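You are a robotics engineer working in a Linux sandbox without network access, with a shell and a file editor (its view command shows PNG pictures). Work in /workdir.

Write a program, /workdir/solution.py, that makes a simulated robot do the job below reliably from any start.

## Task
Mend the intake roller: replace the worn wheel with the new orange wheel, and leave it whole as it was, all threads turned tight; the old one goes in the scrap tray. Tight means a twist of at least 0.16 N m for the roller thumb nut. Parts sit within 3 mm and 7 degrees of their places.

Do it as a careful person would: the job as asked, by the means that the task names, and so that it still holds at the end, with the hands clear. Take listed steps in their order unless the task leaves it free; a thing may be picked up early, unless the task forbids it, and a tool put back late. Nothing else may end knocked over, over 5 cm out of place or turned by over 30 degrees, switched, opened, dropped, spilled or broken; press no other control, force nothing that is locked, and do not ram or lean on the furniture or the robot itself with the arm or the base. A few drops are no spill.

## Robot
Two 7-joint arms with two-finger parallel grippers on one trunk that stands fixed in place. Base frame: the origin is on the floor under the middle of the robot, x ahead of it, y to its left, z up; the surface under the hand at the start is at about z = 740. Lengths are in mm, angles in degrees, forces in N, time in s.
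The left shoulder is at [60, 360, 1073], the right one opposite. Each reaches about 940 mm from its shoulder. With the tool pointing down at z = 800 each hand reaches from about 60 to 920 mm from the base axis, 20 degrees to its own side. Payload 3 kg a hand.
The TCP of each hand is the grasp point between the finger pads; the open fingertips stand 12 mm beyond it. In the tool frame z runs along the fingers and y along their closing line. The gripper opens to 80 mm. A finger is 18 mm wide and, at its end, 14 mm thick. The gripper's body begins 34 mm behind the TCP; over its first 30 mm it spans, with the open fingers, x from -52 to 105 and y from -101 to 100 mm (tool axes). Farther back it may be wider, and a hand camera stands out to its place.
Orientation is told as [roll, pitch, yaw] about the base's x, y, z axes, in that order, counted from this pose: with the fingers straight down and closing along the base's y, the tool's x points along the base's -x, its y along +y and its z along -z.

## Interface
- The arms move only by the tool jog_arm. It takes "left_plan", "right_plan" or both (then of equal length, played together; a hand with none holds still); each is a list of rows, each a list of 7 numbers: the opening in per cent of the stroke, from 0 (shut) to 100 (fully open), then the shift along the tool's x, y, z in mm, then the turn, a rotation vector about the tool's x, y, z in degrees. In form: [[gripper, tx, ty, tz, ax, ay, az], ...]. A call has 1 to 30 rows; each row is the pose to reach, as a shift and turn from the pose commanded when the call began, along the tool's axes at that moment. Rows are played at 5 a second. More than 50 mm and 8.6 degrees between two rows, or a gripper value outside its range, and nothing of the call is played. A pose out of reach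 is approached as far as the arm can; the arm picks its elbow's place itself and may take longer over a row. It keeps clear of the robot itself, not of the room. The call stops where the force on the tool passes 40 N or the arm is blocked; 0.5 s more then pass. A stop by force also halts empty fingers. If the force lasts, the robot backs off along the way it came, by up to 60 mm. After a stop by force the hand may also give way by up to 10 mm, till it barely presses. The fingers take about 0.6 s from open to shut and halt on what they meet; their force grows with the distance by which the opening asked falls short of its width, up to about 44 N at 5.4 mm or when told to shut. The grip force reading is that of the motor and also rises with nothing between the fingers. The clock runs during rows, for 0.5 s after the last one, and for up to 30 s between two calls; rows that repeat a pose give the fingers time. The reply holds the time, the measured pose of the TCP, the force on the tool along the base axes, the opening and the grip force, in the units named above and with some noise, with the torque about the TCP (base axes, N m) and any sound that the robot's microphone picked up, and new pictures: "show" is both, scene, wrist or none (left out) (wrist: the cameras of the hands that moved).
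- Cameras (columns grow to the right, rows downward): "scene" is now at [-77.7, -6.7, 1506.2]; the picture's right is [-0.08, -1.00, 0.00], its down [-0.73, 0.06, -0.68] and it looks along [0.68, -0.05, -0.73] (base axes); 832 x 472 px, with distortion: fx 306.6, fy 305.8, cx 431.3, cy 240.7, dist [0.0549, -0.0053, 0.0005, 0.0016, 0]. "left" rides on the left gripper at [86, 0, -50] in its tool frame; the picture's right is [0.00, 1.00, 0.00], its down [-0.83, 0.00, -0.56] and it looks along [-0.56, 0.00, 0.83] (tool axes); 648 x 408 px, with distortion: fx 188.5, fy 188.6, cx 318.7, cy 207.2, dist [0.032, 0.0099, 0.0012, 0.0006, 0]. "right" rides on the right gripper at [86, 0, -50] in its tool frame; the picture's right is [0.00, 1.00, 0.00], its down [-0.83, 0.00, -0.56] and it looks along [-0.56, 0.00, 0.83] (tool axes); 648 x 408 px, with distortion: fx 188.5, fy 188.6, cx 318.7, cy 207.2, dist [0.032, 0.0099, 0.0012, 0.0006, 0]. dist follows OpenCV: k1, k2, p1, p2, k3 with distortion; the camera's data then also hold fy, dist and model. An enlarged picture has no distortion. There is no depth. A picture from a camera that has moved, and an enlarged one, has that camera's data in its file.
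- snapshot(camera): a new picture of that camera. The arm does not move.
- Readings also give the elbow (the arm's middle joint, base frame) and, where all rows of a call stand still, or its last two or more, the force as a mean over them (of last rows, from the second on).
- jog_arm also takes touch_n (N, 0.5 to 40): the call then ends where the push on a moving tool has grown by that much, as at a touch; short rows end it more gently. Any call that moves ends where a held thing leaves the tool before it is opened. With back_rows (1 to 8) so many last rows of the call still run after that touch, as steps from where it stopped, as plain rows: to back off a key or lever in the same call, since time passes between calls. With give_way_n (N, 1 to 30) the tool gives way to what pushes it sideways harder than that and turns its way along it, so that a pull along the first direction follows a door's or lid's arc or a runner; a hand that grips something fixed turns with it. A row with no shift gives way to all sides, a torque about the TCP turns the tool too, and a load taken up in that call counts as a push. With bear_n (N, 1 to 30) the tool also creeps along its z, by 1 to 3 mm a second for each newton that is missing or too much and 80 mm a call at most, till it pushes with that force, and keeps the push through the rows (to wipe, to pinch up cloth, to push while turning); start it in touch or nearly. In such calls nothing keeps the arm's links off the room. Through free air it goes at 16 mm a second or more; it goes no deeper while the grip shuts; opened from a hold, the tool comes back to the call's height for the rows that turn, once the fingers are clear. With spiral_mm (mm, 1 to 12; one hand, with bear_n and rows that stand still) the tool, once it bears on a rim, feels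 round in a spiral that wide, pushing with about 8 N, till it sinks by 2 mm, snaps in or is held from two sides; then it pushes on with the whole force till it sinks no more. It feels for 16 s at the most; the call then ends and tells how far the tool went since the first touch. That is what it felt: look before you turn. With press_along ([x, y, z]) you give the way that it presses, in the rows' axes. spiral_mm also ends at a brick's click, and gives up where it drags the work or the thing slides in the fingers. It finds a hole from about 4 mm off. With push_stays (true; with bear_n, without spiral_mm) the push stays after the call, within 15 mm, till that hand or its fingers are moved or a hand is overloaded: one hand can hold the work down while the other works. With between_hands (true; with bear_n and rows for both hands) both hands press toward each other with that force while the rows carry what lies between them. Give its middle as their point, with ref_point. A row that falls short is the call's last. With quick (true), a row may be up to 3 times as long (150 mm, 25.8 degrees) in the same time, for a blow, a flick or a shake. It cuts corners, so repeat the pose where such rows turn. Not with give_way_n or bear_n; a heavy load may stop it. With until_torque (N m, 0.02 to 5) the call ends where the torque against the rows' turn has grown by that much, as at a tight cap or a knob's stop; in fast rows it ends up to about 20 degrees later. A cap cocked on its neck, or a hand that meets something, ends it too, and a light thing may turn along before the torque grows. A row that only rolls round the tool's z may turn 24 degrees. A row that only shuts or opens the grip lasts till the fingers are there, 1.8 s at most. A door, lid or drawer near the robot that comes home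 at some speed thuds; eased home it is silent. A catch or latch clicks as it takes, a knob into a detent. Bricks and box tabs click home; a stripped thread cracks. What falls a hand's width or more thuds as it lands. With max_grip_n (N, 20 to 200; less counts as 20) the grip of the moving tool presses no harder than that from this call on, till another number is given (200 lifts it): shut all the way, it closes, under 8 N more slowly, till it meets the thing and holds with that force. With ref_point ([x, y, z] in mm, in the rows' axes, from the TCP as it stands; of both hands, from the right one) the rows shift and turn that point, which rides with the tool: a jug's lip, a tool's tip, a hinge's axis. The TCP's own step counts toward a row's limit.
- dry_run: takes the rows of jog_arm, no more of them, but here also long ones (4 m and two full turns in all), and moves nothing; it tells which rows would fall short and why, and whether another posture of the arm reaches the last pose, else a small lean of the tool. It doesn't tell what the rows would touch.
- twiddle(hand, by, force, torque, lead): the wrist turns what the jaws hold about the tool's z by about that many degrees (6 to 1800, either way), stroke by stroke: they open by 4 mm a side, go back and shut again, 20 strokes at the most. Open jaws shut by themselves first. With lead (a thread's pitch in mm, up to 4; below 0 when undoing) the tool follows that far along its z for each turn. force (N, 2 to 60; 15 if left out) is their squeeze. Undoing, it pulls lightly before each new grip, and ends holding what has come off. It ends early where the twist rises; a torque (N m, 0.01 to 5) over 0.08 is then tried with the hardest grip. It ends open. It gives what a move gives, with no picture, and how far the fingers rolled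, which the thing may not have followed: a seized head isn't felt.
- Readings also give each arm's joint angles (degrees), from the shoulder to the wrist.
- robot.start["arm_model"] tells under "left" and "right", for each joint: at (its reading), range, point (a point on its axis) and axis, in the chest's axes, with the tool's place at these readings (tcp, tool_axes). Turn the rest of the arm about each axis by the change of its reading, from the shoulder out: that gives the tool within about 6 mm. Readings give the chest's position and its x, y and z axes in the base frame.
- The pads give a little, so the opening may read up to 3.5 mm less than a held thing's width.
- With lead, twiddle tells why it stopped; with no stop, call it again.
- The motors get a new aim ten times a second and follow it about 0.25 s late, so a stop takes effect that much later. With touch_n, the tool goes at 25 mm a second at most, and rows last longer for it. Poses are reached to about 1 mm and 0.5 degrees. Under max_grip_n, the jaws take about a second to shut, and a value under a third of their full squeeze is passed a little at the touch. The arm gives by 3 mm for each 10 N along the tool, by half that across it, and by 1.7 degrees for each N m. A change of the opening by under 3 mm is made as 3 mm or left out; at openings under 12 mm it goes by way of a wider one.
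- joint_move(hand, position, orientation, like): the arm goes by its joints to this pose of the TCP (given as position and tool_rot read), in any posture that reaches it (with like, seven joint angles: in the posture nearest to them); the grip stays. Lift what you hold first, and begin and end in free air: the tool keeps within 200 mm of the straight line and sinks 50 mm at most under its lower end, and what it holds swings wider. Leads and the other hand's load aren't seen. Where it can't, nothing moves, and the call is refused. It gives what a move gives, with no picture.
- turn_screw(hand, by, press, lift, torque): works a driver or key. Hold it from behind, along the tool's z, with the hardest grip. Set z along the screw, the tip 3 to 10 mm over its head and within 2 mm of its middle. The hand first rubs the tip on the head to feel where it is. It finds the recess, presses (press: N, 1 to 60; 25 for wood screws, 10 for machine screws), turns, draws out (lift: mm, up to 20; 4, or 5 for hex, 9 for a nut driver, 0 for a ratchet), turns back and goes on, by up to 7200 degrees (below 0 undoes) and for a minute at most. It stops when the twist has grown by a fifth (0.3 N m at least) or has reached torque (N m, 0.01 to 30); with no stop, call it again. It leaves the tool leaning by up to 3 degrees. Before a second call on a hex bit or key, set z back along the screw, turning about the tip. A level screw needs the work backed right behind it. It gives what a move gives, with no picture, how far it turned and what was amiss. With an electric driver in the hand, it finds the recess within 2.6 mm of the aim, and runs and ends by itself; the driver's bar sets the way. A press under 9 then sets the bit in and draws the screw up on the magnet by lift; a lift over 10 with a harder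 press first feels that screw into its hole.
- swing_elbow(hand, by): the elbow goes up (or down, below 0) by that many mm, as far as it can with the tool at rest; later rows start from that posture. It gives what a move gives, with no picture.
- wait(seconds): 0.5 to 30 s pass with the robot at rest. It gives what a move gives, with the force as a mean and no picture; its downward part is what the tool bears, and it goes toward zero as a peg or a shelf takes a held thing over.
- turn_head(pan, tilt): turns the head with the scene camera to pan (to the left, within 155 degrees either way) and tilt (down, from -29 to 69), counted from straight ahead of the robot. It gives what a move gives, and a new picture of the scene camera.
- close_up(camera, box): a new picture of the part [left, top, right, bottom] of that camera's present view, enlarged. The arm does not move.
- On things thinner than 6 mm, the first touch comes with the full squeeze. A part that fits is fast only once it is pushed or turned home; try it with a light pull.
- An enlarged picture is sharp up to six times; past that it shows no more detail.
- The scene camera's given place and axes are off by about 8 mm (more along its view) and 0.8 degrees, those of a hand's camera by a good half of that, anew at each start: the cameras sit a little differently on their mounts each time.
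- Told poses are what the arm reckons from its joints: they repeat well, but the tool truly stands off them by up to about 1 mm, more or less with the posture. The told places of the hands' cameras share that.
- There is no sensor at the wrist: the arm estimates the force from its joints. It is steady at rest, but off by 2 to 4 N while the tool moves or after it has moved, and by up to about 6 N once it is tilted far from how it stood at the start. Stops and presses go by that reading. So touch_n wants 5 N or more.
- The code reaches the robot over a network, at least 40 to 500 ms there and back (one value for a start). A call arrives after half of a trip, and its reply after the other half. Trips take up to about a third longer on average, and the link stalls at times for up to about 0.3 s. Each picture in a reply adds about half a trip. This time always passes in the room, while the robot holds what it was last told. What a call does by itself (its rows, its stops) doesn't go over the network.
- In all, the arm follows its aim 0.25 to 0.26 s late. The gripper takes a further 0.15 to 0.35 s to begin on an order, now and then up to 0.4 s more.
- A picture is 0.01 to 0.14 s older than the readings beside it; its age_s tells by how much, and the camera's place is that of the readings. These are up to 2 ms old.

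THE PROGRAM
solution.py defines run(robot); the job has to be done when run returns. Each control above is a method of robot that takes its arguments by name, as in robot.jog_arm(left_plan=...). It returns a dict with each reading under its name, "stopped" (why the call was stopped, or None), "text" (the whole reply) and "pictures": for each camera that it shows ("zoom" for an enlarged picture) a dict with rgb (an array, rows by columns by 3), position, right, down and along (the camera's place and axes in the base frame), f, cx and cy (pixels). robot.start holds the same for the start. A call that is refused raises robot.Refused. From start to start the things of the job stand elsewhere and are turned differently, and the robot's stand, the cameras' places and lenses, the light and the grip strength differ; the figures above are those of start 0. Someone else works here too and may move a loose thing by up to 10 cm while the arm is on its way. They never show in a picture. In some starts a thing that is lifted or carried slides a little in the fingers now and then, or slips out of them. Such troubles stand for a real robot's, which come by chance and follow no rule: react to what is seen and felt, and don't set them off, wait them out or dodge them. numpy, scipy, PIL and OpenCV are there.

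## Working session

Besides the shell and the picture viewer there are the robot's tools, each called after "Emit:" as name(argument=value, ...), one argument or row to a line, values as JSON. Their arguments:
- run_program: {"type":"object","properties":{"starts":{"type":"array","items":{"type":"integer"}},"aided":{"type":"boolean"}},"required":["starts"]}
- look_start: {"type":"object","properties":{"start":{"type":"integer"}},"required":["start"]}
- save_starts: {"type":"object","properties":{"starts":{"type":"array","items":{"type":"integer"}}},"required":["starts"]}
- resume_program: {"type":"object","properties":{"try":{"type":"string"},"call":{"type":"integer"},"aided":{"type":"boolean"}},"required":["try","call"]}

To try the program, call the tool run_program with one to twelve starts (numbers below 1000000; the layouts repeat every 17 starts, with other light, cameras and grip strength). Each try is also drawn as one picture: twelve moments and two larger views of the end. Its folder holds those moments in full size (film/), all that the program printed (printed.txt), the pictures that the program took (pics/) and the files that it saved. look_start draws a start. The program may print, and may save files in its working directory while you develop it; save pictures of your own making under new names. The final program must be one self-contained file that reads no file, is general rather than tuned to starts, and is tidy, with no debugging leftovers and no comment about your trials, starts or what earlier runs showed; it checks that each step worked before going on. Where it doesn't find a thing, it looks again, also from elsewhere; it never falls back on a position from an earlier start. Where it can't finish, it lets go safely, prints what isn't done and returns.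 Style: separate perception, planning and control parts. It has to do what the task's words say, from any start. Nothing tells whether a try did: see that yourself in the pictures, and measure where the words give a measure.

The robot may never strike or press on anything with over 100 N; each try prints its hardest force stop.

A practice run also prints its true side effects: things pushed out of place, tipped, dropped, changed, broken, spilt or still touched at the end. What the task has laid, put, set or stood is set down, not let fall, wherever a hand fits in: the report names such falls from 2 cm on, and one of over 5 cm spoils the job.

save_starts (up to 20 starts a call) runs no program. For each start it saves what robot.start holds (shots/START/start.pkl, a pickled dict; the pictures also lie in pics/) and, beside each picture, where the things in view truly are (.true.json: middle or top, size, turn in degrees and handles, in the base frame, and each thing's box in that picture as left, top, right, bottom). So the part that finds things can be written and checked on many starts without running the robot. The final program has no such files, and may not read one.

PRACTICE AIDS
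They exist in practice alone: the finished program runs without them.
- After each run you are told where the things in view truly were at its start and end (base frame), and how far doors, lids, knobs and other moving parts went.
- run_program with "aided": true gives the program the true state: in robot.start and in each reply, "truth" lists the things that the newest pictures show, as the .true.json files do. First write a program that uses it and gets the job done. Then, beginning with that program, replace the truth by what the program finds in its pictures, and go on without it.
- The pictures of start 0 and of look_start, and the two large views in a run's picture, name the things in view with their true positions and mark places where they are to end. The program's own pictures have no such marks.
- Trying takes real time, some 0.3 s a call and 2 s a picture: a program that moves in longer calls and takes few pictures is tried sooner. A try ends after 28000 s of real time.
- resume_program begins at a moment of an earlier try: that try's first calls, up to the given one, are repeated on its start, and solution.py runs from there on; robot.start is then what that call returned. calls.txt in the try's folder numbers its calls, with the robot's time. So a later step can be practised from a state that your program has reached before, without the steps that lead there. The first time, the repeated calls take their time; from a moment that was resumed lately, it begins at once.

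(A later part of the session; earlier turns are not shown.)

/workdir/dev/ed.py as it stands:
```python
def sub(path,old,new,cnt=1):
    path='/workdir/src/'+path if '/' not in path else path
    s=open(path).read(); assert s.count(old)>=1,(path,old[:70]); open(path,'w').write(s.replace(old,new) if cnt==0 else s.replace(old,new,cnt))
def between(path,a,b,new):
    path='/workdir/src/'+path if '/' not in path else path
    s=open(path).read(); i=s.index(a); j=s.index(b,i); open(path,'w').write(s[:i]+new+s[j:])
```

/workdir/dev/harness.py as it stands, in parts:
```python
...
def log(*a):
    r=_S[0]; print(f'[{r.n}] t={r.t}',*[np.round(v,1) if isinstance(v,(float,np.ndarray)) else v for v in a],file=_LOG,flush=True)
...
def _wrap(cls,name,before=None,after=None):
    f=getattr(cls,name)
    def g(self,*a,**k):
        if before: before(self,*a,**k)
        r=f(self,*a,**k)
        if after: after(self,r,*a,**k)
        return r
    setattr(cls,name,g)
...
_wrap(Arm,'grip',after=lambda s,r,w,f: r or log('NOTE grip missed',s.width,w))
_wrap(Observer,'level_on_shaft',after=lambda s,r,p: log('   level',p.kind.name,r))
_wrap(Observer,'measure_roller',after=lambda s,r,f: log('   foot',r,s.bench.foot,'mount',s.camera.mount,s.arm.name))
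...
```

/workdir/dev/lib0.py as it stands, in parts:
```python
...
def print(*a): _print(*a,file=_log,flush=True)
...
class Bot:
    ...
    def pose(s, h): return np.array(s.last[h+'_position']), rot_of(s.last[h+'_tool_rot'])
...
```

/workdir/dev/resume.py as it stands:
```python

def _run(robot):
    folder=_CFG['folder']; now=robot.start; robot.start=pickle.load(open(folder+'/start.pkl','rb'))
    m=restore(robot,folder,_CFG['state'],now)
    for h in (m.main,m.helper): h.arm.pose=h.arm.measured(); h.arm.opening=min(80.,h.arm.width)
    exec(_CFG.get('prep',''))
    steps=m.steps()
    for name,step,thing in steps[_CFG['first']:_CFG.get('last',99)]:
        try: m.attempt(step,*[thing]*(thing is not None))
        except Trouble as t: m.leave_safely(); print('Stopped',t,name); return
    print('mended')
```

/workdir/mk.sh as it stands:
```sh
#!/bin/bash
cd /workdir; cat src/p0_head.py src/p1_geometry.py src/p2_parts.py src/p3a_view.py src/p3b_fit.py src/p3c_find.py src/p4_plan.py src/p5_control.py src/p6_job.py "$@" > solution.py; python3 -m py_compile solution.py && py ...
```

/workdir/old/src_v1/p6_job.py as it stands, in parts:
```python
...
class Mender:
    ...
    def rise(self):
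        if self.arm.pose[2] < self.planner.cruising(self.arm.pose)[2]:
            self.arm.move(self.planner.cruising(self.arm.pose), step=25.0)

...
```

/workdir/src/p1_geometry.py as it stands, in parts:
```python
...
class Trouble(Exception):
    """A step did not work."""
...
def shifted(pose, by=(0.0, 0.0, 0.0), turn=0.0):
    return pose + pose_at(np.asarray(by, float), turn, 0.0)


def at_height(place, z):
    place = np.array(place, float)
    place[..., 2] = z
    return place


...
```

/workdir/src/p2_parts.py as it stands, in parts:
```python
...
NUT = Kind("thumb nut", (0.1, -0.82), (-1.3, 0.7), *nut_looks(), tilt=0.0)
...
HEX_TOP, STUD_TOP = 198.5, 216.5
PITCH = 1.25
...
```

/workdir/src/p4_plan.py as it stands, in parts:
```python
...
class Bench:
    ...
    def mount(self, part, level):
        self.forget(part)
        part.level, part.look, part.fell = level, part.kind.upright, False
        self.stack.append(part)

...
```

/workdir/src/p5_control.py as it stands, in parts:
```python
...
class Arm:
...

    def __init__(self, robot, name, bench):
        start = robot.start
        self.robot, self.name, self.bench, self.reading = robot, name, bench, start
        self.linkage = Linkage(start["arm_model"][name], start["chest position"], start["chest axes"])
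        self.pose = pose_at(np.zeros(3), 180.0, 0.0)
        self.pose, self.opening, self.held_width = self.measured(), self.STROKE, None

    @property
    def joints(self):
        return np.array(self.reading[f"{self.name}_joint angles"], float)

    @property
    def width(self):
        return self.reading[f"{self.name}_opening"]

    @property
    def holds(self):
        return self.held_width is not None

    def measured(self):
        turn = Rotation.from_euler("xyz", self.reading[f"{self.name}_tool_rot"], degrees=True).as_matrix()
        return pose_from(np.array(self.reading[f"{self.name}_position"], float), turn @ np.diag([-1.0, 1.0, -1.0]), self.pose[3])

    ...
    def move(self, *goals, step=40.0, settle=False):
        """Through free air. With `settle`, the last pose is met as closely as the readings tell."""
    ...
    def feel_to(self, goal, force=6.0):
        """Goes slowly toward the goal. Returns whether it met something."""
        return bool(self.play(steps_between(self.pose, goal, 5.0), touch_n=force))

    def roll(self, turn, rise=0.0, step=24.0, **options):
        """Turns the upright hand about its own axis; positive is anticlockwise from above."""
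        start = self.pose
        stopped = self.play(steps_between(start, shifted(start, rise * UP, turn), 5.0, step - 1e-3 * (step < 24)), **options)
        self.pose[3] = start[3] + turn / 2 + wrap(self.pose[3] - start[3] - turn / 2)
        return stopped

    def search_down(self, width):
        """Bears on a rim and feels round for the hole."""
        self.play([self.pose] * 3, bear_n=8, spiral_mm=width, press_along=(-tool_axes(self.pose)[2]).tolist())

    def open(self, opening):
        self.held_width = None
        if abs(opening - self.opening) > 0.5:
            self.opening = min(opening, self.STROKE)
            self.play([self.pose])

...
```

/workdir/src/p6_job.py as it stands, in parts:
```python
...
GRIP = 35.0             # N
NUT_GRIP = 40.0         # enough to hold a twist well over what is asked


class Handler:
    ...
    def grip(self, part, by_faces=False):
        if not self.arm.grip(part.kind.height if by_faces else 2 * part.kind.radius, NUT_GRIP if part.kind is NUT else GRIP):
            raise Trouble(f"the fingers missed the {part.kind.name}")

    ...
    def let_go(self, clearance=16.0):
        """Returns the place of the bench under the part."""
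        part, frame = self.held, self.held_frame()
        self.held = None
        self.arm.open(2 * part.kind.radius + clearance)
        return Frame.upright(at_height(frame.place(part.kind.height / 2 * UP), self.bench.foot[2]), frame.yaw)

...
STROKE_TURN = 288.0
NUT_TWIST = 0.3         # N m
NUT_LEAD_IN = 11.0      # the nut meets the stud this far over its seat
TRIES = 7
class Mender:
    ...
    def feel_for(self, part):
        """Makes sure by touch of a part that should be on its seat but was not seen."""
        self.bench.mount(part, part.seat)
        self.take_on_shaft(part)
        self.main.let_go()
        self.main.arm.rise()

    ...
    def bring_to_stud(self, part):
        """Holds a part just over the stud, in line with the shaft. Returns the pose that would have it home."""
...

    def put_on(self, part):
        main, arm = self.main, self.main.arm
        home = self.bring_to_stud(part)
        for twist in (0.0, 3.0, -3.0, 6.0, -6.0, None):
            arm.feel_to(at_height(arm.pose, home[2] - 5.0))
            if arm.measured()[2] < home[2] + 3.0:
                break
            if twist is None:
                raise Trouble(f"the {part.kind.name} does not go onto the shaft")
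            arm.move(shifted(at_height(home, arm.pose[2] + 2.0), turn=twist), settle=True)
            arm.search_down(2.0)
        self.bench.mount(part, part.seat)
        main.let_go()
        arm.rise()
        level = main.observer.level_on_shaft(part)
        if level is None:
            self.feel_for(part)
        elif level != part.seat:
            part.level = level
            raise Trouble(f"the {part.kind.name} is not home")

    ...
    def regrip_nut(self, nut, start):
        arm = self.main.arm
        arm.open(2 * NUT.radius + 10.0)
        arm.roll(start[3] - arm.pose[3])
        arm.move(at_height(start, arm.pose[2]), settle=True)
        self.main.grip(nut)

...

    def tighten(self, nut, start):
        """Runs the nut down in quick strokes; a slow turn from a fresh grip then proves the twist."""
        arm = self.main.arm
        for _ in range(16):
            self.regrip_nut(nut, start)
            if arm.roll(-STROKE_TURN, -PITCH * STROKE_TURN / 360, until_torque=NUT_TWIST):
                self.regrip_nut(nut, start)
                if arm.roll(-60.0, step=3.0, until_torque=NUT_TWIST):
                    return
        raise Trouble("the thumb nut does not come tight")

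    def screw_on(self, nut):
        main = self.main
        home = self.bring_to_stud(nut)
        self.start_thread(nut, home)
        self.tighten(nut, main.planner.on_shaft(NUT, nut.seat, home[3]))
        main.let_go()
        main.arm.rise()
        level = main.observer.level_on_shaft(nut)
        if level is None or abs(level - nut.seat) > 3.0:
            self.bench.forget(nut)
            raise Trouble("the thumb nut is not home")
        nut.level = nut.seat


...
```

```bash
cd /workdir; cat dev/e10.py | cut -c1-200 | head -22; cut -c1-200 runs/013_start0/printed.txt | head -50
```

```text
def go(robot):
    b = Bot(robot); h='right'; b.quiet=True
    X = np.array([505., -30])
    def tr(tag):
        r=b.note(robot.wait(seconds=0.5),h)
        y=''
        if tag[0]=='*':
            s=robot.snapshot(camera='left'); y=[(t['centre'][2],t['yaw']) for t in truth(s,'roller thumb nut')]
        print(tag,r['t'],r['right_position'],r['right_tool_rot'][2],'M',r['right_moment'],'g',r['right_gripper_force'],y)
    b.move(h,[*X,957.5],tool(168,0),grip=42); b.roll(h,-96,0); tr('open')
    b.move(h,grip=0,max_grip_n=200); tr('*shut')
    for i in range(8):
        b.roll(h,3,0); tr('*' if i%3==1 else 'step')
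    b.roll(h,40,0,step=5); tr('*far')
    b.move(h,grip=42); tr('*open')
    b.roll(h,96,0)
    b.move(h,grip=0); tr('shut')
    r=b.roll(h,-30,0,step=3); tr('*undo')
    b.move(h,grip=42); b.roll(h,-60,0); b.move(h,grip=0); tr('*shut')
    r=b.roll(h,90,0,step=3,until_torque=0.4); tr('*until')
    b.move(h,grip=42); tr('*open')
```

```bash
cd /workdir; cp solution.py /tmp/sol_harness.py; cat > solution.py <<'E'
import numpy as np
def run(robot):
    h='right'
    def st(tag,pic=False):
        r=robot.wait(seconds=1.0); y=''
        if pic:
            s=robot.snapshot(camera=h); y=[{k:v for k,v in t.items() if k not in('box','name','size')} for t in s['truth'] if t['name']=='roller thumb nut']
        print(tag,r[h+'_tool_rot'][2],'Mz',r[h+'_moment'][2],'g',r[h+'_gripper_force'],y)
    def turn(a,g=0,n=1,**k): return robot.jog_arm(right_plan=[[g,0,0,0,0,0,a*(i+1)/n] for i in range(n)],**k)
    st('open',True)
    turn(0,max_grip_n=40); st('shut',True)
    for i in range(14): turn(0.7); st('tighten',i%3==2)
    turn(20,n=7); st('far',True)
    turn(0,50); st('open',True)
    turn(0,max_grip_n=200); st('shut hard',True)
    for i in range(14): turn(-0.7); st('undo',i%3==2)
    turn(-20,n=7); st('far',True)
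    turn(0,50); st('open',True)
E
```

```text
(no output)
```

Emit:
resume_program(
  try="032_start108",
  call=393,
  aided=true,
)

```text
start 108: the program ran to its end; ended at 726 s after 84 calls; force stops 0; side effects: none; picture: runs/033_start108/film.png
truly, at the start (base frame, mm): roller pulley middle [605.0, -230.0, 787.0], turned -90.0 degrees; green wheel middle [605.0, -230.0, 826.0], turned -90.0 degrees; orange wheel middle [515.0, -289.0, 746.0], turned -83.0 degrees; roller spacer middle [605.0, -230.0, 882.0], turned -90.0 degrees; green wheel middle [605.0, -230.0, 901.0], turned -90.0 degrees; roller spacer middle [605.0, -230.0, 920.0], turned -90.0 degrees; roller bearing middle [605.0, -230.0, 937.0], turned -90.0 degrees; roller thumb nut middle [605.0, -230.0, 950.0], turned -90.0 degrees; worn wheel middle [605.0, -230.0, 864.0], turned -90.0 degrees; rol scrap top [573.0, -86.0, 744.0], turned -56.0 degrees; yellow breaker middle [483.0, -560.0, 764.0], turned 0.0 degrees; orange breaker middle [443.0, -560.0, 764.0], turned 0.0 degrees; green breaker middle [523.0, -560.0, 764.0], turned 0.0 degrees; orange breaker middle [563.0, -560.0, 764.0], turned 0.0 degrees; orange breaker middle [603.0, -560.0, 764.0], turned 0.0 degrees; breaker holder middle [555.0, -560.0, 749.0], turned 0.0 degrees
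truly, at the end (base frame, mm): roller pulley middle [605.0, -230.0, 787.0], turned -90.0 degrees; green wheel middle [605.0, -230.0, 826.0], turned -90.0 degrees; orange wheel middle [605.0, -230.0, 863.0], turned -90.0 degrees; roller spacer middle [605.0, -230.0, 882.0], turned -150.0 degrees; green wheel middle [605.0, -230.0, 901.0], turned -90.0 degrees; roller spacer middle [605.0, -230.0, 920.0], turned -91.0 degrees; roller bearing middle [605.0, -230.0, 937.0], turned -90.0 degrees; roller thumb nut middle [605.0, -230.0, 950.0], turned 87.0 degrees; worn wheel middle [572.0, -84.0, 750.0], turned -128.0 degrees; rol scrap top [573.0, -88.0, 744.0], turned -56.0 degrees; scrap tray middle [573.0, -88.0, 754.0], turned -56.0 degrees; roller leaflet middle [886.0, -278.0, 873.0], turned -93.0 degrees; fuse pack middle [605.0, 75.0, 749.0], turned -4.0 degrees; orange breaker middle [603.0, -560.0, 764.0], turned 0.0 degrees; orange breaker middle [563.0, -560.0, 764.0], turned 0.0 degrees; relay middle [659.0, -560.0, 765.0], turned 0.0 degrees
truly, parts that move: green spares carton right front ear turns from 90 (shut) to 0 (open) degrees: -0 at the start, -0 to -0 on the way, -0 at the end; green spares carton right side turns from 90 (shut) to 0 (open) degrees: 0 at the start, 0 to 0 on the way, 0 at the end; green spares carton right back ear turns from 90 (shut) to 0 (open) degrees: 0 at the start, 0 to 0 on the way, 0 at the end
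open -160.3 Mz 0.18 g 0.2 [{'centre': [605.0, -230.0, 950.0], 'yaw': 59.0, 'tilt': 0, 'foot_top_z': [943.0, 957.0]}]
shut -160.3 Mz 0.21 g 35.6 [{'centre': [605.0, -230.0, 950.0], 'yaw': 59.0, 'tilt': 0, 'foot_top_z': [943.0, 957.0]}]
tighten -160.5 Mz 0.46 g 36.0 
tighten -161.5 Mz 0.36 g 35.8 
tighten -162.2 Mz 0.26 g 35.8 [{'centre': [605.0, -230.0, 950.0], 'yaw': 59.0, 'tilt': 0, 'foot_top_z': [943.0, 957.0]}]
tighten -162.9 Mz 0.25 g 35.8 
tighten -163.6 Mz 0.31 g 34.5 
tighten -164.3 Mz 0.3 g 36.3 [{'centre': [605.0, -230.0, 950.0], 'yaw': 59.0, 'tilt': 0, 'foot_top_z': [943.0, 957.0]}]
tighten -164.9 Mz 0.26 g 35.7 
tighten -165.6 Mz 0.31 g 35.7 
tighten -166.3 Mz 0.22 g 35.1 [{'centre': [605.0, -230.0, 950.0], 'yaw': 59.0, 'tilt': 0, 'foot_top_z': [943.0, 957.0]}]
tighten -167.0 Mz 0.3 g 35.2 
tighten -167.8 Mz 0.27 g 35.5 
tighten -168.7 Mz 0.27 g 36.1 [{'centre': [605.0, -230.0, 950.0], 'yaw': 59.0, 'tilt': 0, 'foot_top_z': [943.0, 957.0]}]
tighten -169.2 Mz 0.25 g 35.9 
tighten -170.1 Mz 0.24 g 35.8 
far 170.1 Mz 0.1 g 34.9 [{'centre': [605.0, -230.0, 950.0], 'yaw': 59.0, 'tilt': 0, 'foot_top_z': [943.0, 957.0]}]
open 169.6 Mz -0.03 g 0.1 [{'centre': [605.0, -230.0, 950.0], 'yaw': 59.0, 'tilt': 0, 'foot_top_z': [943.0, 957.0]}]
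shut hard 169.6 Mz -0.05 g 51.9 [{'centre': [605.0, -230.0, 950.0], 'yaw': 59.0, 'tilt': 0, 'foot_top_z': [943.0, 957.0]}]
undo 169.7 Mz -0.22 g 51.3 
undo 170.6 Mz -0.33 g 51.6 
undo 171.2 Mz -0.32 g 51.9 [{'centre': [605.0, -230.0, 950.0], 'yaw': 59.0, 'tilt': 0, 'foot_top_z': [943.0, 957.0]}]
undo 172.0 Mz -0.27 g 52.2 
undo 172.6 Mz -0.31 g 52.1 
undo 173.2 Mz -0.27 g 52.1 [{'centre': [605.0, -230.0, 950.0], 'yaw': 61.0, 'tilt': 0, 'foot_top_z': [943.0, 957.0]}]
undo 174.1 Mz -0.21 g 52.1 
undo 174.7 Mz -0.12 g 51.5 
undo 175.6 Mz -0.11 g 51.8 [{'centre': [605.0, -230.0, 950.0], 'yaw': 63.0, 'tilt': 0, 'foot_top_z': [943.0, 957.0]}]
undo 176.2 Mz -0.12 g 52.2 
undo 176.8 Mz -0.14 g 51.8 
undo 177.7 Mz -0.17 g 51.4 [{'centre': [605.0, -230.0, 950.0], 'yaw': 65.0, 'tilt': 0, 'foot_top_z': [943.0, 957.0]}]
undo 178.4 Mz -0.13 g 51.6 
undo 179.0 Mz -0.22 g 51.7 
far -160.6 Mz 0.13 g 51.6 [{'centre': [605.0, -230.0, 950.0], 'yaw': 87.0, 'tilt': 0, 'foot_top_z': [943.0, 957.0]}]
open -160.6 Mz 0.11 g 0.1 [{'centre': [605.0, -230.0, 950.0], 'yaw': 87.0, 'tilt': 0, 'foot_top_z': [943.0, 957.0]}]
```

```bash
cd /workdir; cp /tmp/sol_harness.py solution.py; cat > dev/t1.py <<'E'
import glob,re,collections,numpy as np
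C=collections.Counter(); slow=[]; 
for d in sorted(glob.glob('runs/02[0-9]_*')+glob.glob('runs/03[02]_*')):
    try: L=open(d+'/moves.txt').read().split('\n')
    except: continue
    seq=''
    for i,l in enumerate(L):
        if 'until_torque' in l:
            n=int(l.split()[3]); st=l.endswith('True'); v=[eval(x) for x in re.findall(r'\[[-\d., ]+\]',l)]; p=[eval(x) for x in re.findall(r'\[[-\d., ]+\]',L[i-1])]
            t=(p[1][2]-v[1][2])%360
            seq+=('F' if st else 'f') if n<=13 else ('S' if st else 's')
            if n>13 and st: slow.append(round(t))
    if seq: C[seq]+=1
print(C); print(sorted(slow))
E
python3 dev/t1.py
```

```text
Counter({'ffffffFS': 26, 'fffffffFS': 4, 'ffffffFsFsFS': 2, 'ffffffFsFS': 2, 'ffFsffffFS': 1, 'fFsfffFsFS': 1, 'FsfffffFsFS': 1, 'fFsfffffFS': 1, 'FsffFsfffFS': 1})
[2, 2, 2, 3, 3, 3, 3, 3, 4, 4, 5, 5, 5, 5, 6, 6, 6, 6, 6, 7, 7, 7, 8, 10, 10, 11, 11, 13, 13, 13, 14, 15, 16, 17, 19, 26, 27, 29, 38]
```

```bash
cd /workdir; cat >> dev/t1.py <<'E'
for d in sorted(glob.glob('runs/02[0-9]_*')+glob.glob('runs/03[02]_*')):
    try: L=open(d+'/moves.txt').read().split('\n')
    except: continue
    U=[l for l in L if 'until_torque' in l]
    seq=''.join(('F' if l.endswith('True') else 'f') if int(l.split()[3])<=13 else ('S' if l.endswith('True') else 's') for l in U)
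    if 's' in seq: print(d,seq,U[-1].split()[0],U[-1].split()[2],'grip',re.search(r' o \S+ (\S+)',U[-1])[1],[eval(re.findall(r'\[[-\d., ]+\]',l)[0])[2] for l in U])
E
python3 dev/t1.py | tail -9
```

```text
runs/026_start1 ffffffFsFsFS 424 left grip 36.6 [964.8, 962.6, 962.7, 961.2, 960.5, 959.2, 958.7, 958.6, 958.9, 959.3, 959.2, 959.2]
runs/027_start14 ffffffFsFsFS 414 right grip 36.1 [962.9, 962.1, 961.8, 960.0, 958.9, 957.2, 957.5, 957.3, 957.3, 957.5, 957.7, 957.7]
runs/027_start7 ffFsffffFS 405 right grip 40.4 [962.8, 962.2, 961.2, 960.9, 960.4, 959.0, 958.3, 957.0, 957.3, 957.2]
runs/029_start26 ffffffFsFS 644 left grip 39.4 [960.9, 960.3, 959.4, 957.8, 957.3, 956.6, 956.0, 955.9, 956.1, 956.9]
runs/029_start31 fFsfffFsFS 423 right grip 43.1 [961.9, 962.4, 961.3, 961.3, 960.1, 959.4, 958.3, 958.4, 957.7, 957.9]
runs/030_start37 FsfffffFsFS 465 right grip 43.2 [962.6, 962.6, 961.5, 960.6, 959.0, 958.6, 957.7, 957.6, 957.5, 956.9, 957.1]
runs/032_start101 fFsfffffFS 387 right grip 38.1 [963.7, 963.3, 963.1, 962.4, 961.5, 960.0, 959.2, 958.3, 958.2, 957.9]
runs/032_start105 ffffffFsFS 408 right grip 39.8 [963.7, 962.3, 961.0, 960.3, 958.2, 958.7, 957.5, 957.5, 957.7, 958.0]
runs/032_start106 FsffFsfffFS 428 right grip 38.2 [962.9, 963.2, 962.1, 961.1, 961.0, 961.6, 959.7, 959.4, 958.8, 957.6, 957.6]
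```

```bash
cd /workdir; cat > solution.py <<'E'
import numpy as np
def run(robot):
    h='right'
    def yaw(): return [t['yaw'] for t in robot.snapshot(camera=h)['truth'] if t['name']=='roller thumb nut']
    def turn(a,g=0,n=1,still=0,**k):
        r=robot.jog_arm(right_plan=[[g,0,0,0,0,0,a*min(1,(i+1)/n)] for i in range(n+still)],**k)
        if 'heard' in r['text']: print([l for l in r['text'].split('\n') if 'heard' in l])
        return r
    M=lambda r:r[h+'_moment'][2]
    def proof(tag,f,a=2.0):
        turn(0,50); r=turn(0,max_grip_n=f); r=turn(0,still=2); q=turn(a); p=turn(0,still=2); o=turn(0,50)
        print(tag,'g',r[h+'_gripper_force'],'M0',M(r),'d',round(M(q)-M(r),2),round(M(p)-M(r),2),'open',round(M(o)-M(r),2),'nut',yaw())
    def undo(tag):
        turn(0,50); r=turn(0,max_grip_n=200); print(tag,'nut',yaw(),'undo',[round(M(turn(-0.8))-M(r),2) for i in range(10)],yaw())
    print(yaw()); undo('as left')
    turn(-30,n=4); print(yaw())
    for i in range(3): proof('loose',200,3.0)
    turn(0,max_grip_n=200); r=turn(60,n=20,until_torque=0.3); print('until',r['stopped'],r[h+'_tool_rot'],yaw())
    for a in (1.,2.,3.,2.): proof('tight',200,a)
    turn(0,max_grip_n=200); turn(72,n=3); print('fast',yaw())
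    proof('tight',200); undo('hard')
    turn(0,50)
E
```

```text
(no output)
```

Emit:
resume_program(
  try="027_start14",
  call=414,
  aided=true,
)

```text
start 14: the program ran to its end; ended at 712 s after 94 calls; force stops 0; side effects: none; picture: runs/034_start14/film.png
truly, at the start (base frame, mm): roller pulley middle [705.0, -130.0, 787.0], turned -90.0 degrees; roller spacer middle [705.0, -130.0, 807.0], turned -90.0 degrees; green wheel middle [705.0, -130.0, 826.0], turned -90.0 degrees; roller spacer middle [705.0, -130.0, 845.0], turned -90.0 degrees; orange wheel middle [794.0, -57.0, 746.0], turned 80.0 degrees; roller spacer middle [705.0, -130.0, 882.0], turned -90.0 degrees; green wheel middle [705.0, -130.0, 901.0], turned -90.0 degrees; roller spacer middle [705.0, -130.0, 920.0], turned -90.0 degrees; roller bearing middle [705.0, -130.0, 937.0], turned -90.0 degrees; roller thumb nut middle [705.0, -130.0, 950.0], turned -90.0 degrees; worn wheel middle [705.0, -130.0, 864.0], turned -90.0 degrees; rol scrap top [730.0, 80.0, 744.0], turned -96.0 degrees; shim tin middle [595.0, 175.0, 749.0], turned -102.0 degrees; green spares carton right front ear middle [565.0, 257.0, 741.0], turned to -0.0 degrees (shut 90.0, open 0.0); green spares carton right side middle [650.0, 257.0, 741.0], turned to 0.0 degrees (shut 90.0, open 0.0); fuse pack middle [705.0, 175.0, 749.0], turned -4.0 degrees
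truly, at the end (base frame, mm): roller pulley middle [705.0, -130.0, 787.0], turned -90.0 degrees; roller spacer middle [705.0, -130.0, 807.0], turned -90.0 degrees; green wheel middle [705.0, -130.0, 826.0], turned -90.0 degrees; roller spacer middle [705.0, -130.0, 845.0], turned -90.0 degrees; orange wheel middle [705.0, -130.0, 863.0], turned 90.0 degrees; roller spacer middle [705.0, -130.0, 882.0], turned -91.0 degrees; green wheel middle [705.0, -130.0, 901.0], turned -91.0 degrees; roller spacer middle [705.0, -130.0, 920.0], turned -90.0 degrees; roller bearing middle [705.0, -130.0, 937.0], turned -91.0 degrees; roller thumb nut middle [705.0, -130.0, 950.0], turned 141.0 degrees; worn wheel middle [730.0, 82.0, 750.0], turned -41.0 degrees; rol scrap top [732.0, 82.0, 744.0], turned -96.0 degrees; scrap tray middle [732.0, 82.0, 754.0], turned -96.0 degrees; roller leaflet middle [1012.0, -144.0, 873.0], turned -93.0 degrees; fuse pack middle [705.0, 175.0, 749.0], turned -4.0 degrees; orange breaker middle [703.0, -460.0, 764.0], turned 0.0 degrees
truly, parts that move: green spares carton right front ear turns from 90 (shut) to 0 (open) degrees: -0 at the start, -0 to -0 on the way, -0 at the end; green spares carton right side turns from 90 (shut) to 0 (open) degrees: 0 at the start, 0 to 0 on the way, 0 at the end; green spares carton right back ear turns from 90 (shut) to 0 (open) degrees: 0 at the start, 0 to 0 on the way, 0 at the end
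[138.0]
as left nut [138.0] undo [-0.19, -0.27, -0.28, -0.28, -0.27, -0.26, -0.3, -0.28, -0.27, -0.3] [145.0]
[176.0]
loose g 47.0 M0 0.04 d 0.0 0.01 open 0.02 nut [172.0]
loose g 46.9 M0 0.06 d -0.01 0.01 open 0.01 nut [170.0]
loose g 47.4 M0 0.05 d 0.02 0.0 open 0.03 nut [166.0]
until stopped in row 10 (right hand): the torque grew by the amount asked; the commanded pose is now the measured one [0.0, 0.1, -152.2] [140.0]
tight g 46.9 M0 0.06 d 0.28 0.29 open 0.03 nut [139.0]
tight g 46.8 M0 0.06 d 0.29 0.29 open 0.02 nut [138.0]
tight g 46.7 M0 0.07 d 0.23 0.27 open -0.03 nut [135.0]
tight g 46.8 M0 0.03 d 0.33 0.26 open -0.04 nut [134.0]
fast [134.0]
tight g 47.2 M0 0.27 d 0.23 0.19 open -0.06 nut [134.0]
hard nut [134.0] undo [-0.15, -0.23, -0.33, -0.25, -0.25, -0.28, -0.29, -0.29, -0.32, -0.3] [141.0]
```

```bash
cd /workdir; cat > /tmp/e.py <<'E'
exec(open('dev/ed.py').read())
s=open('src/p6_job.py').read()
a=s.index('    def tighten(self, nut, start):'); b=s.index('    def screw_on(self, nut):')
s=s[:a]+'''    def twist_on_nut(self):
        """Turns the held nut a little further with the hardest grip and lets go. Returns the twist that it bore at rest."""
        arm = self.main.arm
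        arm.grip(2 * NUT.radius, HARDEST_GRIP)
        arm.roll(-3.0)
        loaded = arm.twist
        arm.open(2 * NUT.radius + 10.0)
        return loaded - arm.twist

    def tighten(self, nut, start):
        """Runs the nut down in quick strokes. The torque read in motion is rough, so each stop is checked at rest."""
        for _ in range(20):
            self.regrip_nut(nut, start)
            stopped = self.main.arm.roll(-STROKE_TURN, -PITCH * STROKE_TURN / 360, until_torque=SEATING_TWIST)
            if stopped and self.twist_on_nut() >= TIGHT:
                return
        raise Trouble("the thumb nut does not come tight")

'''+s[b:]
s=s.replace('''NUT_TWIST = 0.3         # N m
''','''SEATING_TWIST = 0.3     # N m
TIGHT = 0.21            # the 0.16 N m that are asked, and a margin for the reading
''').replace('''NUT_GRIP = 40.0         # enough to hold a twist well over what is asked
''','''NUT_GRIP = 40.0         # the fingers then slip on the nut before its thread is strained
HARDEST_GRIP = 200.0
''')
open('src/p6_job.py','w').write(s)
sub('src/p5_control.py','''    @property
    def holds(self):''','''    @property
    def twist(self):
        return self.reading[f"{self.name}_moment"][2]

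    @property
    def holds(self):''')
sub('src/p5_control.py','def roll(self, turn, rise=0.0, step=24.0, **options):','def roll(self, turn, rise=0.0, **options):')
sub('src/p5_control.py','5.0, step - 1e-3 * (step < 24)), **options)','5.0, 24.0), **options)')
sub('dev/harness.py',"_wrap(Observer,'level_on_shaft'","_wrap(Mender,'twist_on_nut',after=lambda s,r: log('NOTE twist',str(round(r,2))))\n_wrap(Observer,'level_on_shaft'")
E
python3 /tmp/e.py; grep -n 'roll(' src/*.py; ./mk.sh dev/harness.py; grep -v 'share 0\.[0-4]\| plan ' runs/032_start104/log.txt | awk -F'[][]' '$2>=250 && $2<=300' | cut -c1-170; awk '$1>=258 && $1<=280' runs/032_start104/moves.txt | sed 's/\[[-0-9, ]*\] \(True\|False\)$/\1/' | cut -c1-170
```

```text
src/p2_parts.py:13:    sides = np.roll(corners, -1, 0) - corners
src/p5_control.py:98:    def roll(self, turn, rise=0.0, **options):
src/p6_job.py:591:        arm.roll(start[3] - arm.pose[3])
src/p6_job.py:599:            if arm.roll(STROKE_TURN, PITCH * STROKE_TURN / 360):
src/p6_job.py:613:            arm.roll(-STROKE_TURN, bear_n=5)
src/p6_job.py:616:            arm.roll(STROKE_TURN)
src/p6_job.py:624:        arm.roll(-3.0)
src/p6_job.py:633:            stopped = self.main.arm.roll(-STROKE_TURN, -PITCH * STROKE_TURN / 360, until_torque=SEATING_TWIST)
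[251] t=367.5    felt True [ 0.   1.3 48.5]
[255] t=374.8    TEXT the right tool went since the first touch: [0.1, 0.4, -6.0] | stopped in row 3 (right hand): it sank and bears again, or is held from two sides; the
[256] t=375.8    felt True [ 0.1 -0.1 41.8]
[260] t=383.1    TEXT the right tool went since the first touch: [0.8, 0.6, -20.2] | stopped in row 3 (right hand): it sank and bears again, or is held from two sides; th
[261] t=384.2    felt True [ 0.1  0.  20.3]
[265] t=404.5    TEXT the right tool went since the first touch: [0.2, -0.1, -3.3]
[266] t=405.5    felt True [ 0.1  0.  18.4]
[270] t=411.9    TEXT the right tool went since the first touch: [0.3, 0.3, -5.3] | stopped in row 3 (right hand): it sank and bears again, or is held from two sides; the
[271] t=413.0    felt True [-0.3  0.  14.5]
[275] t=433.4    TEXT the right tool went since the first touch: [0.5, 0.0, -3.6]
[276] t=434.6    felt True [-0.1 -0.1 10.8]
[276] t=434.6 TROUBLE the green wheel does not go onto the shaft put_on <- <module> <- _run_code <- _run_module_as_main
[278] t=437.0    TEXT stopped in row 5 (right hand): the held thing left the tool; the commanded pose is now the measured one
[278] t=437.0 TROUBLE the part slipped out of the hand play <- move <- rise <- get_clear <- recover
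[282] t=442.1    level_on_shaft green wheel 0 [ 705.  -230.8  901.9] yaw 25.7 lean 0.0 share 0.88 
[282] t=442.1    level green wheel 154.9
[288] t=449.0    felt False [-0.4 -0.3 -0.4]
[291] t=453.2    see_in_hand green wheel 0 [ 704.7 -230.9  985. ] yaw 26.5 lean 0.2 share 0.98 
[291] t=453.2    hold shift 5.9 lean 0.2 raw [ 3.  -1.2 -5. ]
[291] t=453.2 NOTE slid 5.9 0.2
[293] t=459.0    felt True [-0.2  0.3 11. ]
[296] t=461.2    identify green wheel 0 [ 583.7 -231.6  739. ] yaw 26.5 lean 0.0 share 1.00 
[299] t=464.8    identify green wheel 0 [ 583.4 -231.4  738.6] yaw 26.6 lean 0.0 share 1.00 
[299] t=464.8    pick right green wheel [ 582.9 -230.6  757.6  299.7   45.     0. ]
258 377.8 right 2 {} [704.3, -229.9, 951.3] [-0.7, 44.7, 110.3] F [6.1, 2.0, -3.4] M [-0.29, -0.17, -0.14] o 49.7 31.7 False
259 378.9 right 2 {} [704.4, -229.8, 951.5] [0.2, 45.1, 110.8] F [10.6, 6.6, -5.3] M [-0.37, -0.06, -0.28] o 49.7 32.5 False
260 383.1 right 3 {'bear_n': 8, 'spiral_mm': 2.0} [705.1, -228.9, 929.8] [4.1, 46.2, 112.9] F [1.7, 0.8, -0.3] M [-0.29, 0.08, -0.18] o 49.7 32.1 True
261 384.2 right 5 {'touch_n': 6.0} [705.2, -228.9, 927.7] [4.2, 46.1, 112.9] F [3.3, 1.5, -6.7] M [-0.29, 0.15, -0.27] o 49.7 31.8 True
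262 385.2 right 2 {} [704.8, -229.4, 928.6] [0.3, 45.0, 105.2] F [6.3, 6.6, -11.1] M [-0.29, 0.23, -0.21] o 49.7 32.5 False
263 386.2 right 2 {} [704.7, -229.5, 929.0] [-0.4, 44.7, 104.5] F [9.0, 7.1, -14.7] M [-0.37, -0.07, -0.02] o 49.7 32.1 False
264 387.2 right 2 {} [704.7, -229.4, 929.0] [-0.3, 44.8, 104.7] F [11.9, 10.5, -15.6] M [-0.35, -0.11, -0.02] o 49.7 32.5 False
265 404.5 right 3 {'bear_n': 8, 'spiral_mm': 2.0} [704.6, -229.4, 925.9] [0.2, 45.3, 104.1] F [11.0, 1.8, 1.5] M [-0.34, -0.08, -0.07] o 49.7 32.2 False
266 405.5 right 4 {'touch_n': 6.0} [704.7, -229.4, 925.8] [0.3, 45.5, 104.5] F [1.4, 0.7, -2.9] M [-0.44, 0.05, -0.07] o 49.7 31.8 True
267 406.7 right 3 {} [704.6, -229.4, 927.3] [-0.4, 45.1, 113.2] F [5.1, 2.9, -5.8] M [-0.41, -0.07, -0.18] o 49.7 32.3 False
268 407.7 right 2 {} [704.6, -229.5, 927.5] [-0.2, 44.7, 113.5] F [9.7, 5.2, -7.1] M [-0.4, -0.08, -0.22] o 49.7 32.4 False
269 408.7 right 2 {} [704.6, -229.5, 927.8] [-0.2, 45.0, 113.7] F [10.4, 6.7, -6.8] M [-0.36, -0.1, -0.2] o 49.7 32.0 False
270 411.9 right 3 {'bear_n': 8, 'spiral_mm': 2.0} [705.0, -229.4, 922.4] [1.1, 45.7, 114.6] F [0.8, 0.3, -3.6] M [-0.32, -0.13, -0.08] o 49.7 32.2 True
271 413.0 right 3 {'touch_n': 6.0} [704.7, -229.4, 921.9] [1.2, 45.7, 114.5] F [0.7, -0.3, -4.9] M [-0.27, -0.12, -0.07] o 49.7 32.1 True
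272 414.2 right 3 {} [704.8, -229.6, 923.5] [0.0, 44.6, 102.4] F [6.7, 4.1, -5.5] M [-0.26, 0.15, -0.13] o 49.7 32.4 False
273 415.2 right 2 {} [704.8, -229.5, 923.6] [0.1, 45.0, 101.7] F [9.1, 4.3, -7.1] M [-0.23, 0.04, 0.06] o 49.7 31.5 False
274 416.2 right 2 {} [704.8, -229.5, 923.7] [-0.1, 45.0, 101.6] F [14.1, 6.1, -8.5] M [-0.22, 0.02, 0.05] o 49.7 32.6 False
275 433.4 right 3 {'bear_n': 8, 'spiral_mm': 2.0} [705.4, -229.5, 920.1] [1.7, 45.8, 100.1] F [-15.0, -3.6, 7.3] M [-0.39, 0.21, 0.14] o 49.7 31.9 False
276 434.6 right 3 {'touch_n': 6.0} [705.3, -229.6, 918.2] [2.0, 45.7, 101.1] F [-6.1, -0.6, -4.3] M [-0.33, 0.08, 0.11] o 49.7 32.4 True
277 435.7 left 1 {} [329.1, 479.2, 1201.4] [0.3, 0.0, 40.0] F [-0.4, 0.6, -2.4] M [-0.06, 0.04, -0.03] o 79.9 0.1 False
278 437.0 right 9 {} [707.5, -228.7, 954.4] [1.1, 45.5, 100.4] F [0.6, 0.3, -3.1] M [-0.4, 0.16, -0.33] o 33.8 0.1 True
279 438.4 left 3 {} [330.3, 480.3, 1201.3] [0.3, 0.1, 40.0] F [-1.3, -0.6, -2.8] M [0.02, -0.15, -0.01] o 79.9 0.0 False
280 441.1 right 1 {} [705.0, -229.2, 954.9] [0.6, 45.4, 100.0] F [2.2, 0.0, -1.9] M [-0.36, 0.21, -0.44] o 71.0 0.0 False
```

```bash
cd /workdir; grep -v 'share 0\.[0-4]\| plan ' runs/032_start104/log.txt | awk -F'[][]' '$2>=232 && $2<=251' | cut -c1-170; awk '$1>=243 && $1<=257' runs/032_start104/moves.txt | cut -c1-200; for d in runs/032_*; do echo -n "${d##*_}:$(grep -c spiral $d/moves.txt) "; done; echo;  for d in runs/02[6-9]_* runs/030_*; do echo -n "${d##*/}:$(grep -c spiral $d/moves.txt) "; done
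```

```text
[234] t=342.7    level_on_shaft spacer 0 [ 704.9 -230.9  873.4] yaw -30.0 lean 0.0 share 0.66 
[234] t=342.7    level spacer 129.9
[234] t=342.7 STEP put_on green wheel
[237] t=345.8    identify green wheel 0 [ 552.7 -112.6  738.6] yaw 30.1 lean 0.0 share 1.00 
[237] t=345.8    pick right green wheel [ 552.4 -111.8  757.6  288.1   45.     0. ]
[239] t=349.9    identify green wheel 0 [ 552.8 -112.7  739.1] yaw 30.1 lean 0.0 share 1.00 
[241] t=353.2    felt False [0.3 0.2 0.2]
[247] t=361.7    see_in_hand green wheel 0 [ 704.7 -231.2  977.9] yaw 29.6 lean 0.2 share 1.00 
[247] t=361.7    hold shift 1.2 lean 0.4 raw [-2.  -1.2  0.6]
[251] t=367.5    felt True [ 0.   1.3 48.5]
243 357.6 right 10 {} [552.7, -112.1, 995.6] [-0.2, 45.0, 107.9] F [1.4, 0.7, -3.3] M [-0.38, 0.14, -0.23] o 49.7 32.6 [-3, 21, 48, 111, -54, 86, -41] False
244 359.7 right 6 {} [704.6, -230.5, 995.7] [0.2, 45.2, 107.7] F [1.3, 2.1, -3.3] M [-0.57, 0.08, -0.13] o 49.7 31.6 [-8, 31, 37, 96, -64, 80, -55] False
245 360.7 right 2 {} [705.0, -229.5, 995.7] [-0.2, 44.7, 107.4] F [1.1, 1.0, -2.0] M [-0.37, 0.06, -0.16] o 49.7 32.5 [-8, 31, 37, 96, -64, 80, -55] False
246 361.7 right 2 {} [704.7, -230.5, 996.9] [0.2, 45.2, 107.7] F [2.0, 1.0, -1.8] M [-0.31, 0.12, -0.24] o 49.7 32.3 [-8, 31, 37, 96, -64, 80, -55] False
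248 363.4 right 3 {} [704.1, -231.2, 979.4] [0.2, 45.2, 107.7] F [1.6, 1.4, -2.6] M [-0.41, 0.02, -0.27] o 49.7 32.0 [-7, 32, 36, 97, -65, 79, -54] False
249 364.4 right 2 {} [704.1, -231.2, 979.5] [0.2, 45.2, 107.7] F [1.6, 1.6, -2.6] M [-0.41, 0.02, -0.27] o 49.7 32.6 [-7, 32, 36, 97, -65, 79, -54] False
250 365.5 right 2 {} [703.0, -229.7, 978.4] [-0.3, 44.7, 107.9] F [2.1, 0.3, -2.4] M [-0.28, 0.13, -0.21] o 49.7 32.6 [-9, 33, 38, 97, -66, 79, -53] False
251 367.5 right 15 {'touch_n': 6.0} [703.8, -229.5, 955.9] [-0.7, 44.9, 107.5] F [2.5, 1.0, -2.3] M [-0.33, 0.17, -0.31] o 49.7 32.1 [-8, 34, 37, 97, -67, 78, -51] True
252 368.5 right 2 {} [703.0, -231.2, 957.5] [0.7, 44.8, 108.2] F [0.5, 0.7, -2.3] M [-0.35, -0.08, -0.16] o 49.7 31.8 [-8, 35, 37, 97, -66, 79, -52] False
253 369.5 right 2 {} [703.8, -231.1, 958.5] [0.1, 45.1, 107.8] F [2.6, -0.3, -2.7] M [-0.27, 0.09, -0.46] o 49.7 32.3 [-8, 34, 37, 97, -67, 79, -52] False
254 370.5 right 2 {} [703.9, -231.1, 958.2] [-0.3, 44.8, 107.2] F [0.5, 1.1, -1.9] M [-0.3, 0.09, -0.36] o 49.7 31.7 [-8, 34, 37, 97, -67, 79, -52] False
255 374.8 right 3 {'bear_n': 8, 'spiral_mm': 2.0} [704.7, -229.3, 949.8] [-0.3, 44.8, 107.8] F [1.9, 1.2, -0.9] M [-0.27, 0.03, -0.28] o 49.7 31.8 [-7, 35, 36, 97, -67, 78, -51] True
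256 375.8 right 9 {'touch_n': 6.0} [704.8, -229.4, 949.2] [-0.2, 44.8, 107.8] F [1.0, 1.3, -2.8] M [-0.23, -0.02, -0.1] o 49.7 32.1 [-7, 35, 36, 97, -67, 78, -51] True
257 376.8 right 2 {} [704.4, -229.7, 951.2] [0.1, 45.2, 110.7] F [2.2, 2.9, -2.9] M [-0.36, -0.09, -0.08] o 49.7 31.9 [-8, 34, 36, 99, -68, 76, -53] False
start100:5 start101:3 start102:5 start103:5 start104:10 start105:4 start106:4 start107:3 start108:3 start109:5 start110:5 start111:3 
026_start1:5 026_start4:5 026_start8:5 026_start9:0 027_start10:5 027_start14:5 027_start15:5 027_start16:5 027_start2:5 027_start7:5 027_start9:3 028_start0:3 028_start11:4 028_start12:5 028_start13:9 028_start5:4 028_start6:4 029_start17:1 029_start19:4 029_start25:4 029_start26:4 029_start28:6 029_start31:5 030_start18:0 030_start21:2 030_start37:5 030_start41:3 030_start42:4 030_start43:5 
```

```bash
cd /workdir; cat > /tmp/e.py <<'E'
s=open('src/p6_job.py').read()
a=s.index('    def put_on(self, part):'); b=s.index('        self.bench.mount(part, part.seat)\n        main.let_go()\n        arm.rise()\n        level')
s=s[:a]+'''    def slide_home(self, part, home):
        """Lowers the held part along the shaft. On the hexagon's end it feels for the way in; once in, it is pushed straight on."""
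        arm, entered = self.main.arm, home[2] + HEX_TOP - part.seat - 5.0
        for twist in (0.0, 3.0, -3.0, 6.0, -6.0, None):
            arm.feel_to(at_height(arm.pose, home[2] - 5.0), 14.0 if arm.pose[2] < entered else 6.0)
            if arm.measured()[2] < home[2] + 3.0:
                return
            if twist is None:
                raise Trouble(f"the {part.kind.name} does not go onto the shaft")
            if arm.pose[2] > entered:
                arm.move(shifted(at_height(home, arm.pose[2] + 2.0), turn=twist), settle=True)
            arm.search_down(2.0)

    def put_on(self, part):
        main, arm = self.main, self.main.arm
        self.slide_home(part, self.bring_to_stud(part))
'''+s[b:]
open('src/p6_job.py','w').write(s)
E
python3 /tmp/e.py; echo "dict(folder='/workdir/runs/032_start104',state=234,first=12,last=99)" > dev/cfg.txt; ./mk.sh dev/harness.py dev/restore.py dev/resume.py; grep 'STEP\|TROUBLE' runs/028_start13/log.txt | tail -12 | cut -c1-100; ls runs/028_start13/start.pkl
```

```text
[206] t=323.1 STEP scrap worn wheel
[229] t=357.6 STEP put_on orange wheel
[241] t=381.4 TROUBLE the part slipped out of the hand play <- move <- travel <- bring_to_stud <- pu
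[269] t=432.1 TROUBLE the part slipped out of the hand play <- move <- travel <- turn_over <- improv
[337] t=567.5 STEP put_on spacer
[360] t=612.6 STEP put_on green wheel
[400] t=688.2 TROUBLE the green wheel does not go onto the shaft put_on <- <module> <- _run_code <- 
[402] t=690.7 TROUBLE the part slipped out of the hand play <- move <- rise <- get_clear <- recover
[440] t=747.7 STEP put_on spacer
[465] t=785.8 STEP put_on bearing
[488] t=824.4 STEP screw_on thumb nut
[561] t=945.9 STEP scrap worn wheel
runs/028_start13/start.pkl
```

Emit:
resume_program(
  try="032_start104",
  call=234,
)

```text
start 104: the program ran to its end; ended at 582 s after 152 calls; force stops 0; side effects: none; picture: runs/035_start104/film.png
truly, at the start (base frame, mm): roller pulley middle [705.0, -230.0, 787.0], turned -90.0 degrees; green wheel middle [705.0, -230.0, 826.0], turned -90.0 degrees; orange wheel middle [597.0, -240.0, 746.0], turned -46.0 degrees; green wheel middle [705.0, -230.0, 901.0], turned -90.0 degrees; roller spacer middle [705.0, -230.0, 920.0], turned -90.0 degrees; roller bearing middle [705.0, -230.0, 937.0], turned -90.0 degrees; roller thumb nut middle [705.0, -230.0, 950.0], turned -90.0 degrees; worn wheel middle [705.0, -230.0, 864.0], turned -90.0 degrees; rol scrap top [793.0, -280.0, 744.0], turned 92.0 degrees
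truly, at the end (base frame, mm): roller pulley middle [705.0, -230.0, 787.0], turned -90.0 degrees; green wheel middle [705.0, -230.0, 826.0], turned -90.0 degrees; orange wheel middle [705.0, -230.0, 863.0], turned -90.0 degrees; green wheel middle [705.0, -230.0, 901.0], turned -90.0 degrees; roller spacer middle [705.0, -230.0, 920.0], turned -150.0 degrees; roller bearing middle [705.0, -230.0, 937.0], turned -90.0 degrees; roller thumb nut middle [705.0, -230.0, 950.0], turned 0.0 degrees; worn wheel middle [788.0, -283.0, 750.0], turned -40.0 degrees; rol scrap top [794.0, -280.0, 744.0], turned 92.0 degrees; roller leaflet middle [972.0, -256.0, 873.0], turned -89.0 degrees; scrap tray middle [794.0, -280.0, 754.0], turned 92.0 degrees; relay middle [759.0, -560.0, 765.0], turned 0.0 degrees; orange breaker middle [703.0, -560.0, 764.0], turned 0.0 degrees; orange breaker middle [663.0, -560.0, 764.0], turned 0.0 degrees; breaker holder middle [655.0, -560.0, 749.0], turned 0.0 degrees; green breaker middle [623.0, -560.0, 764.0], turned 0.0 degrees
truly, parts that move: green spares carton right side turns from 90 (shut) to 0 (open) degrees: 0 at the start, 0 to 0 on the way, 0 at the end; green spares carton right front ear turns from 90 (shut) to 0 (open) degrees: -0 at the start, -0 to -0 on the way, -0 at the end; green spares carton right back ear turns from 90 (shut) to 0 (open) degrees: 0 at the start, 0 to 0 on the way, 0 at the end; green spares carton right lid wing turns from 90 (shut) to 0 (open) degrees: 0 at the start, 0 to 0 on the way, 0 at the end; green spares carton wall top turns from 90 (shut) to 0 (open) degrees: -0 at the start, -0 to -0 on the way, -0 at the end
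mended
```

```bash
cd /workdir; grep 'felt\|TEXT\|NOTE\|STEP\|TROUBLE' runs/035_start104/log.txt | cut -c1-130; awk '$1>=15 && $1<=28' runs/035_start104/moves.txt | sed 's/\[[-0-9, ]*\] \(True\|False\)$/\1/' | cut -c1-170; echo "dict(folder='/workdir/runs/028_start13',state=360,first=12,last=99)" > dev/cfg.txt
```

```text
[0] t=0 STEP put_on green wheel
[7] t=354.0    felt False [-0.3 -0.3  0.4]
[17] t=369.7    felt True [1.  0.7 5.3]
[20] t=372.3 STEP put_on spacer
[27] t=381.6    felt False [-0.7  0.4  0.3]
[37] t=395.5    felt True [ 0.5  0.2 36. ]
[41] t=417.8    TEXT the right tool went since the first touch: [-0.2, 0.0, 0.0]
[42] t=418.6    felt False [0.  0.  4.5]
[45] t=422.1 STEP put_on bearing
[52] t=432.0    felt False [-2.6 -0.1 -2.8]
[61] t=444.5    felt True [ 0.3 -0.8  9.1]
[65] t=455.7    TEXT the right tool went since the first touch: [0.1, 0.1, 0.2] | stopped in row 3 (right hand): it sank and bears
[66] t=456.5    felt False [0.  0.  1.8]
[69] t=459.5 STEP screw_on thumb nut
[76] t=469.2    felt False [ 0.2 -0.6 -0.6]
[84] t=480.7    felt True [0.1 0.2 7.2]
[131] t=562.8    TEXT stopped in row 11 (right hand): the torque grew by the amount asked; the commanded pose is now the measured 
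[134] t=565.4 NOTE twist 0.11
[140] t=573.1    TEXT stopped in row 3 (right hand): the torque grew by the amount asked; the commanded pose is now the measured o
[143] t=575.9 NOTE twist 0.22
[146] t=577.9 STEP scrap worn wheel
15 364.9 right 2 {} [703.3, -231.7, 979.5] [0.3, 44.9, 108.0] F [1.0, 1.9, -1.1] M [-0.4, 0.07, -0.35] o 49.4 31.4 False
16 365.9 right 2 {} [704.9, -231.0, 978.4] [-0.3, 45.2, 107.6] F [2.3, 0.3, -1.5] M [-0.21, 0.14, -0.24] o 49.4 31.9 False
17 369.7 right 15 {'touch_n': 6.0} [704.9, -230.5, 912.6] [-0.2, 45.2, 107.6] F [2.6, 0.2, -1.1] M [-0.2, 0.26, -0.35] o 49.4 32.3 True
18 370.9 right 1 {} [704.9, -230.6, 912.5] [-0.2, 45.2, 107.6] F [2.4, -0.2, -2.2] M [-0.22, 0.27, -0.37] o 66.5 0.1 False
19 372.3 right 4 {} [704.2, -231.6, 995.9] [-0.2, 45.1, 107.6] F [1.9, 0.5, -2.3] M [-0.46, 0.09, -0.28] o 66.5 0.2 False
21 374.4 right 4 {} [723.4, -103.8, 996.1] [-0.2, 44.6, 137.8] F [3.7, 0.6, -3.8] M [-0.35, -0.1, -0.27] o 79.4 0.1 False
24 378.5 right 7 {} [723.8, -102.5, 803.1] [-0.4, 44.7, 137.5] F [2.1, -1.4, -3.3] M [-0.26, -0.04, -0.15] o 40.6 0.2 False
26 379.6 right 1 {} [732.6, -111.1, 789.9] [-0.4, 44.6, 137.6] F [2.0, 1.7, -3.8] M [-0.48, -0.06, -0.3] o 40.6 0.0 False
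27 381.6 right 7 {'touch_n': 8.0} [732.4, -111.1, 757.9] [-0.4, 44.6, 137.5] F [0.2, 0.5, -4.1] M [-0.34, -0.13, -0.04] o 40.6 0.1 False
28 383.2 right 1 {'max_grip_n': 35.0} [732.4, -111.1, 757.8] [-0.4, 44.6, 137.6] F [0.3, 0.6, -4.6] M [-0.36, -0.15, -0.05] o 20.2 32.7 False
```

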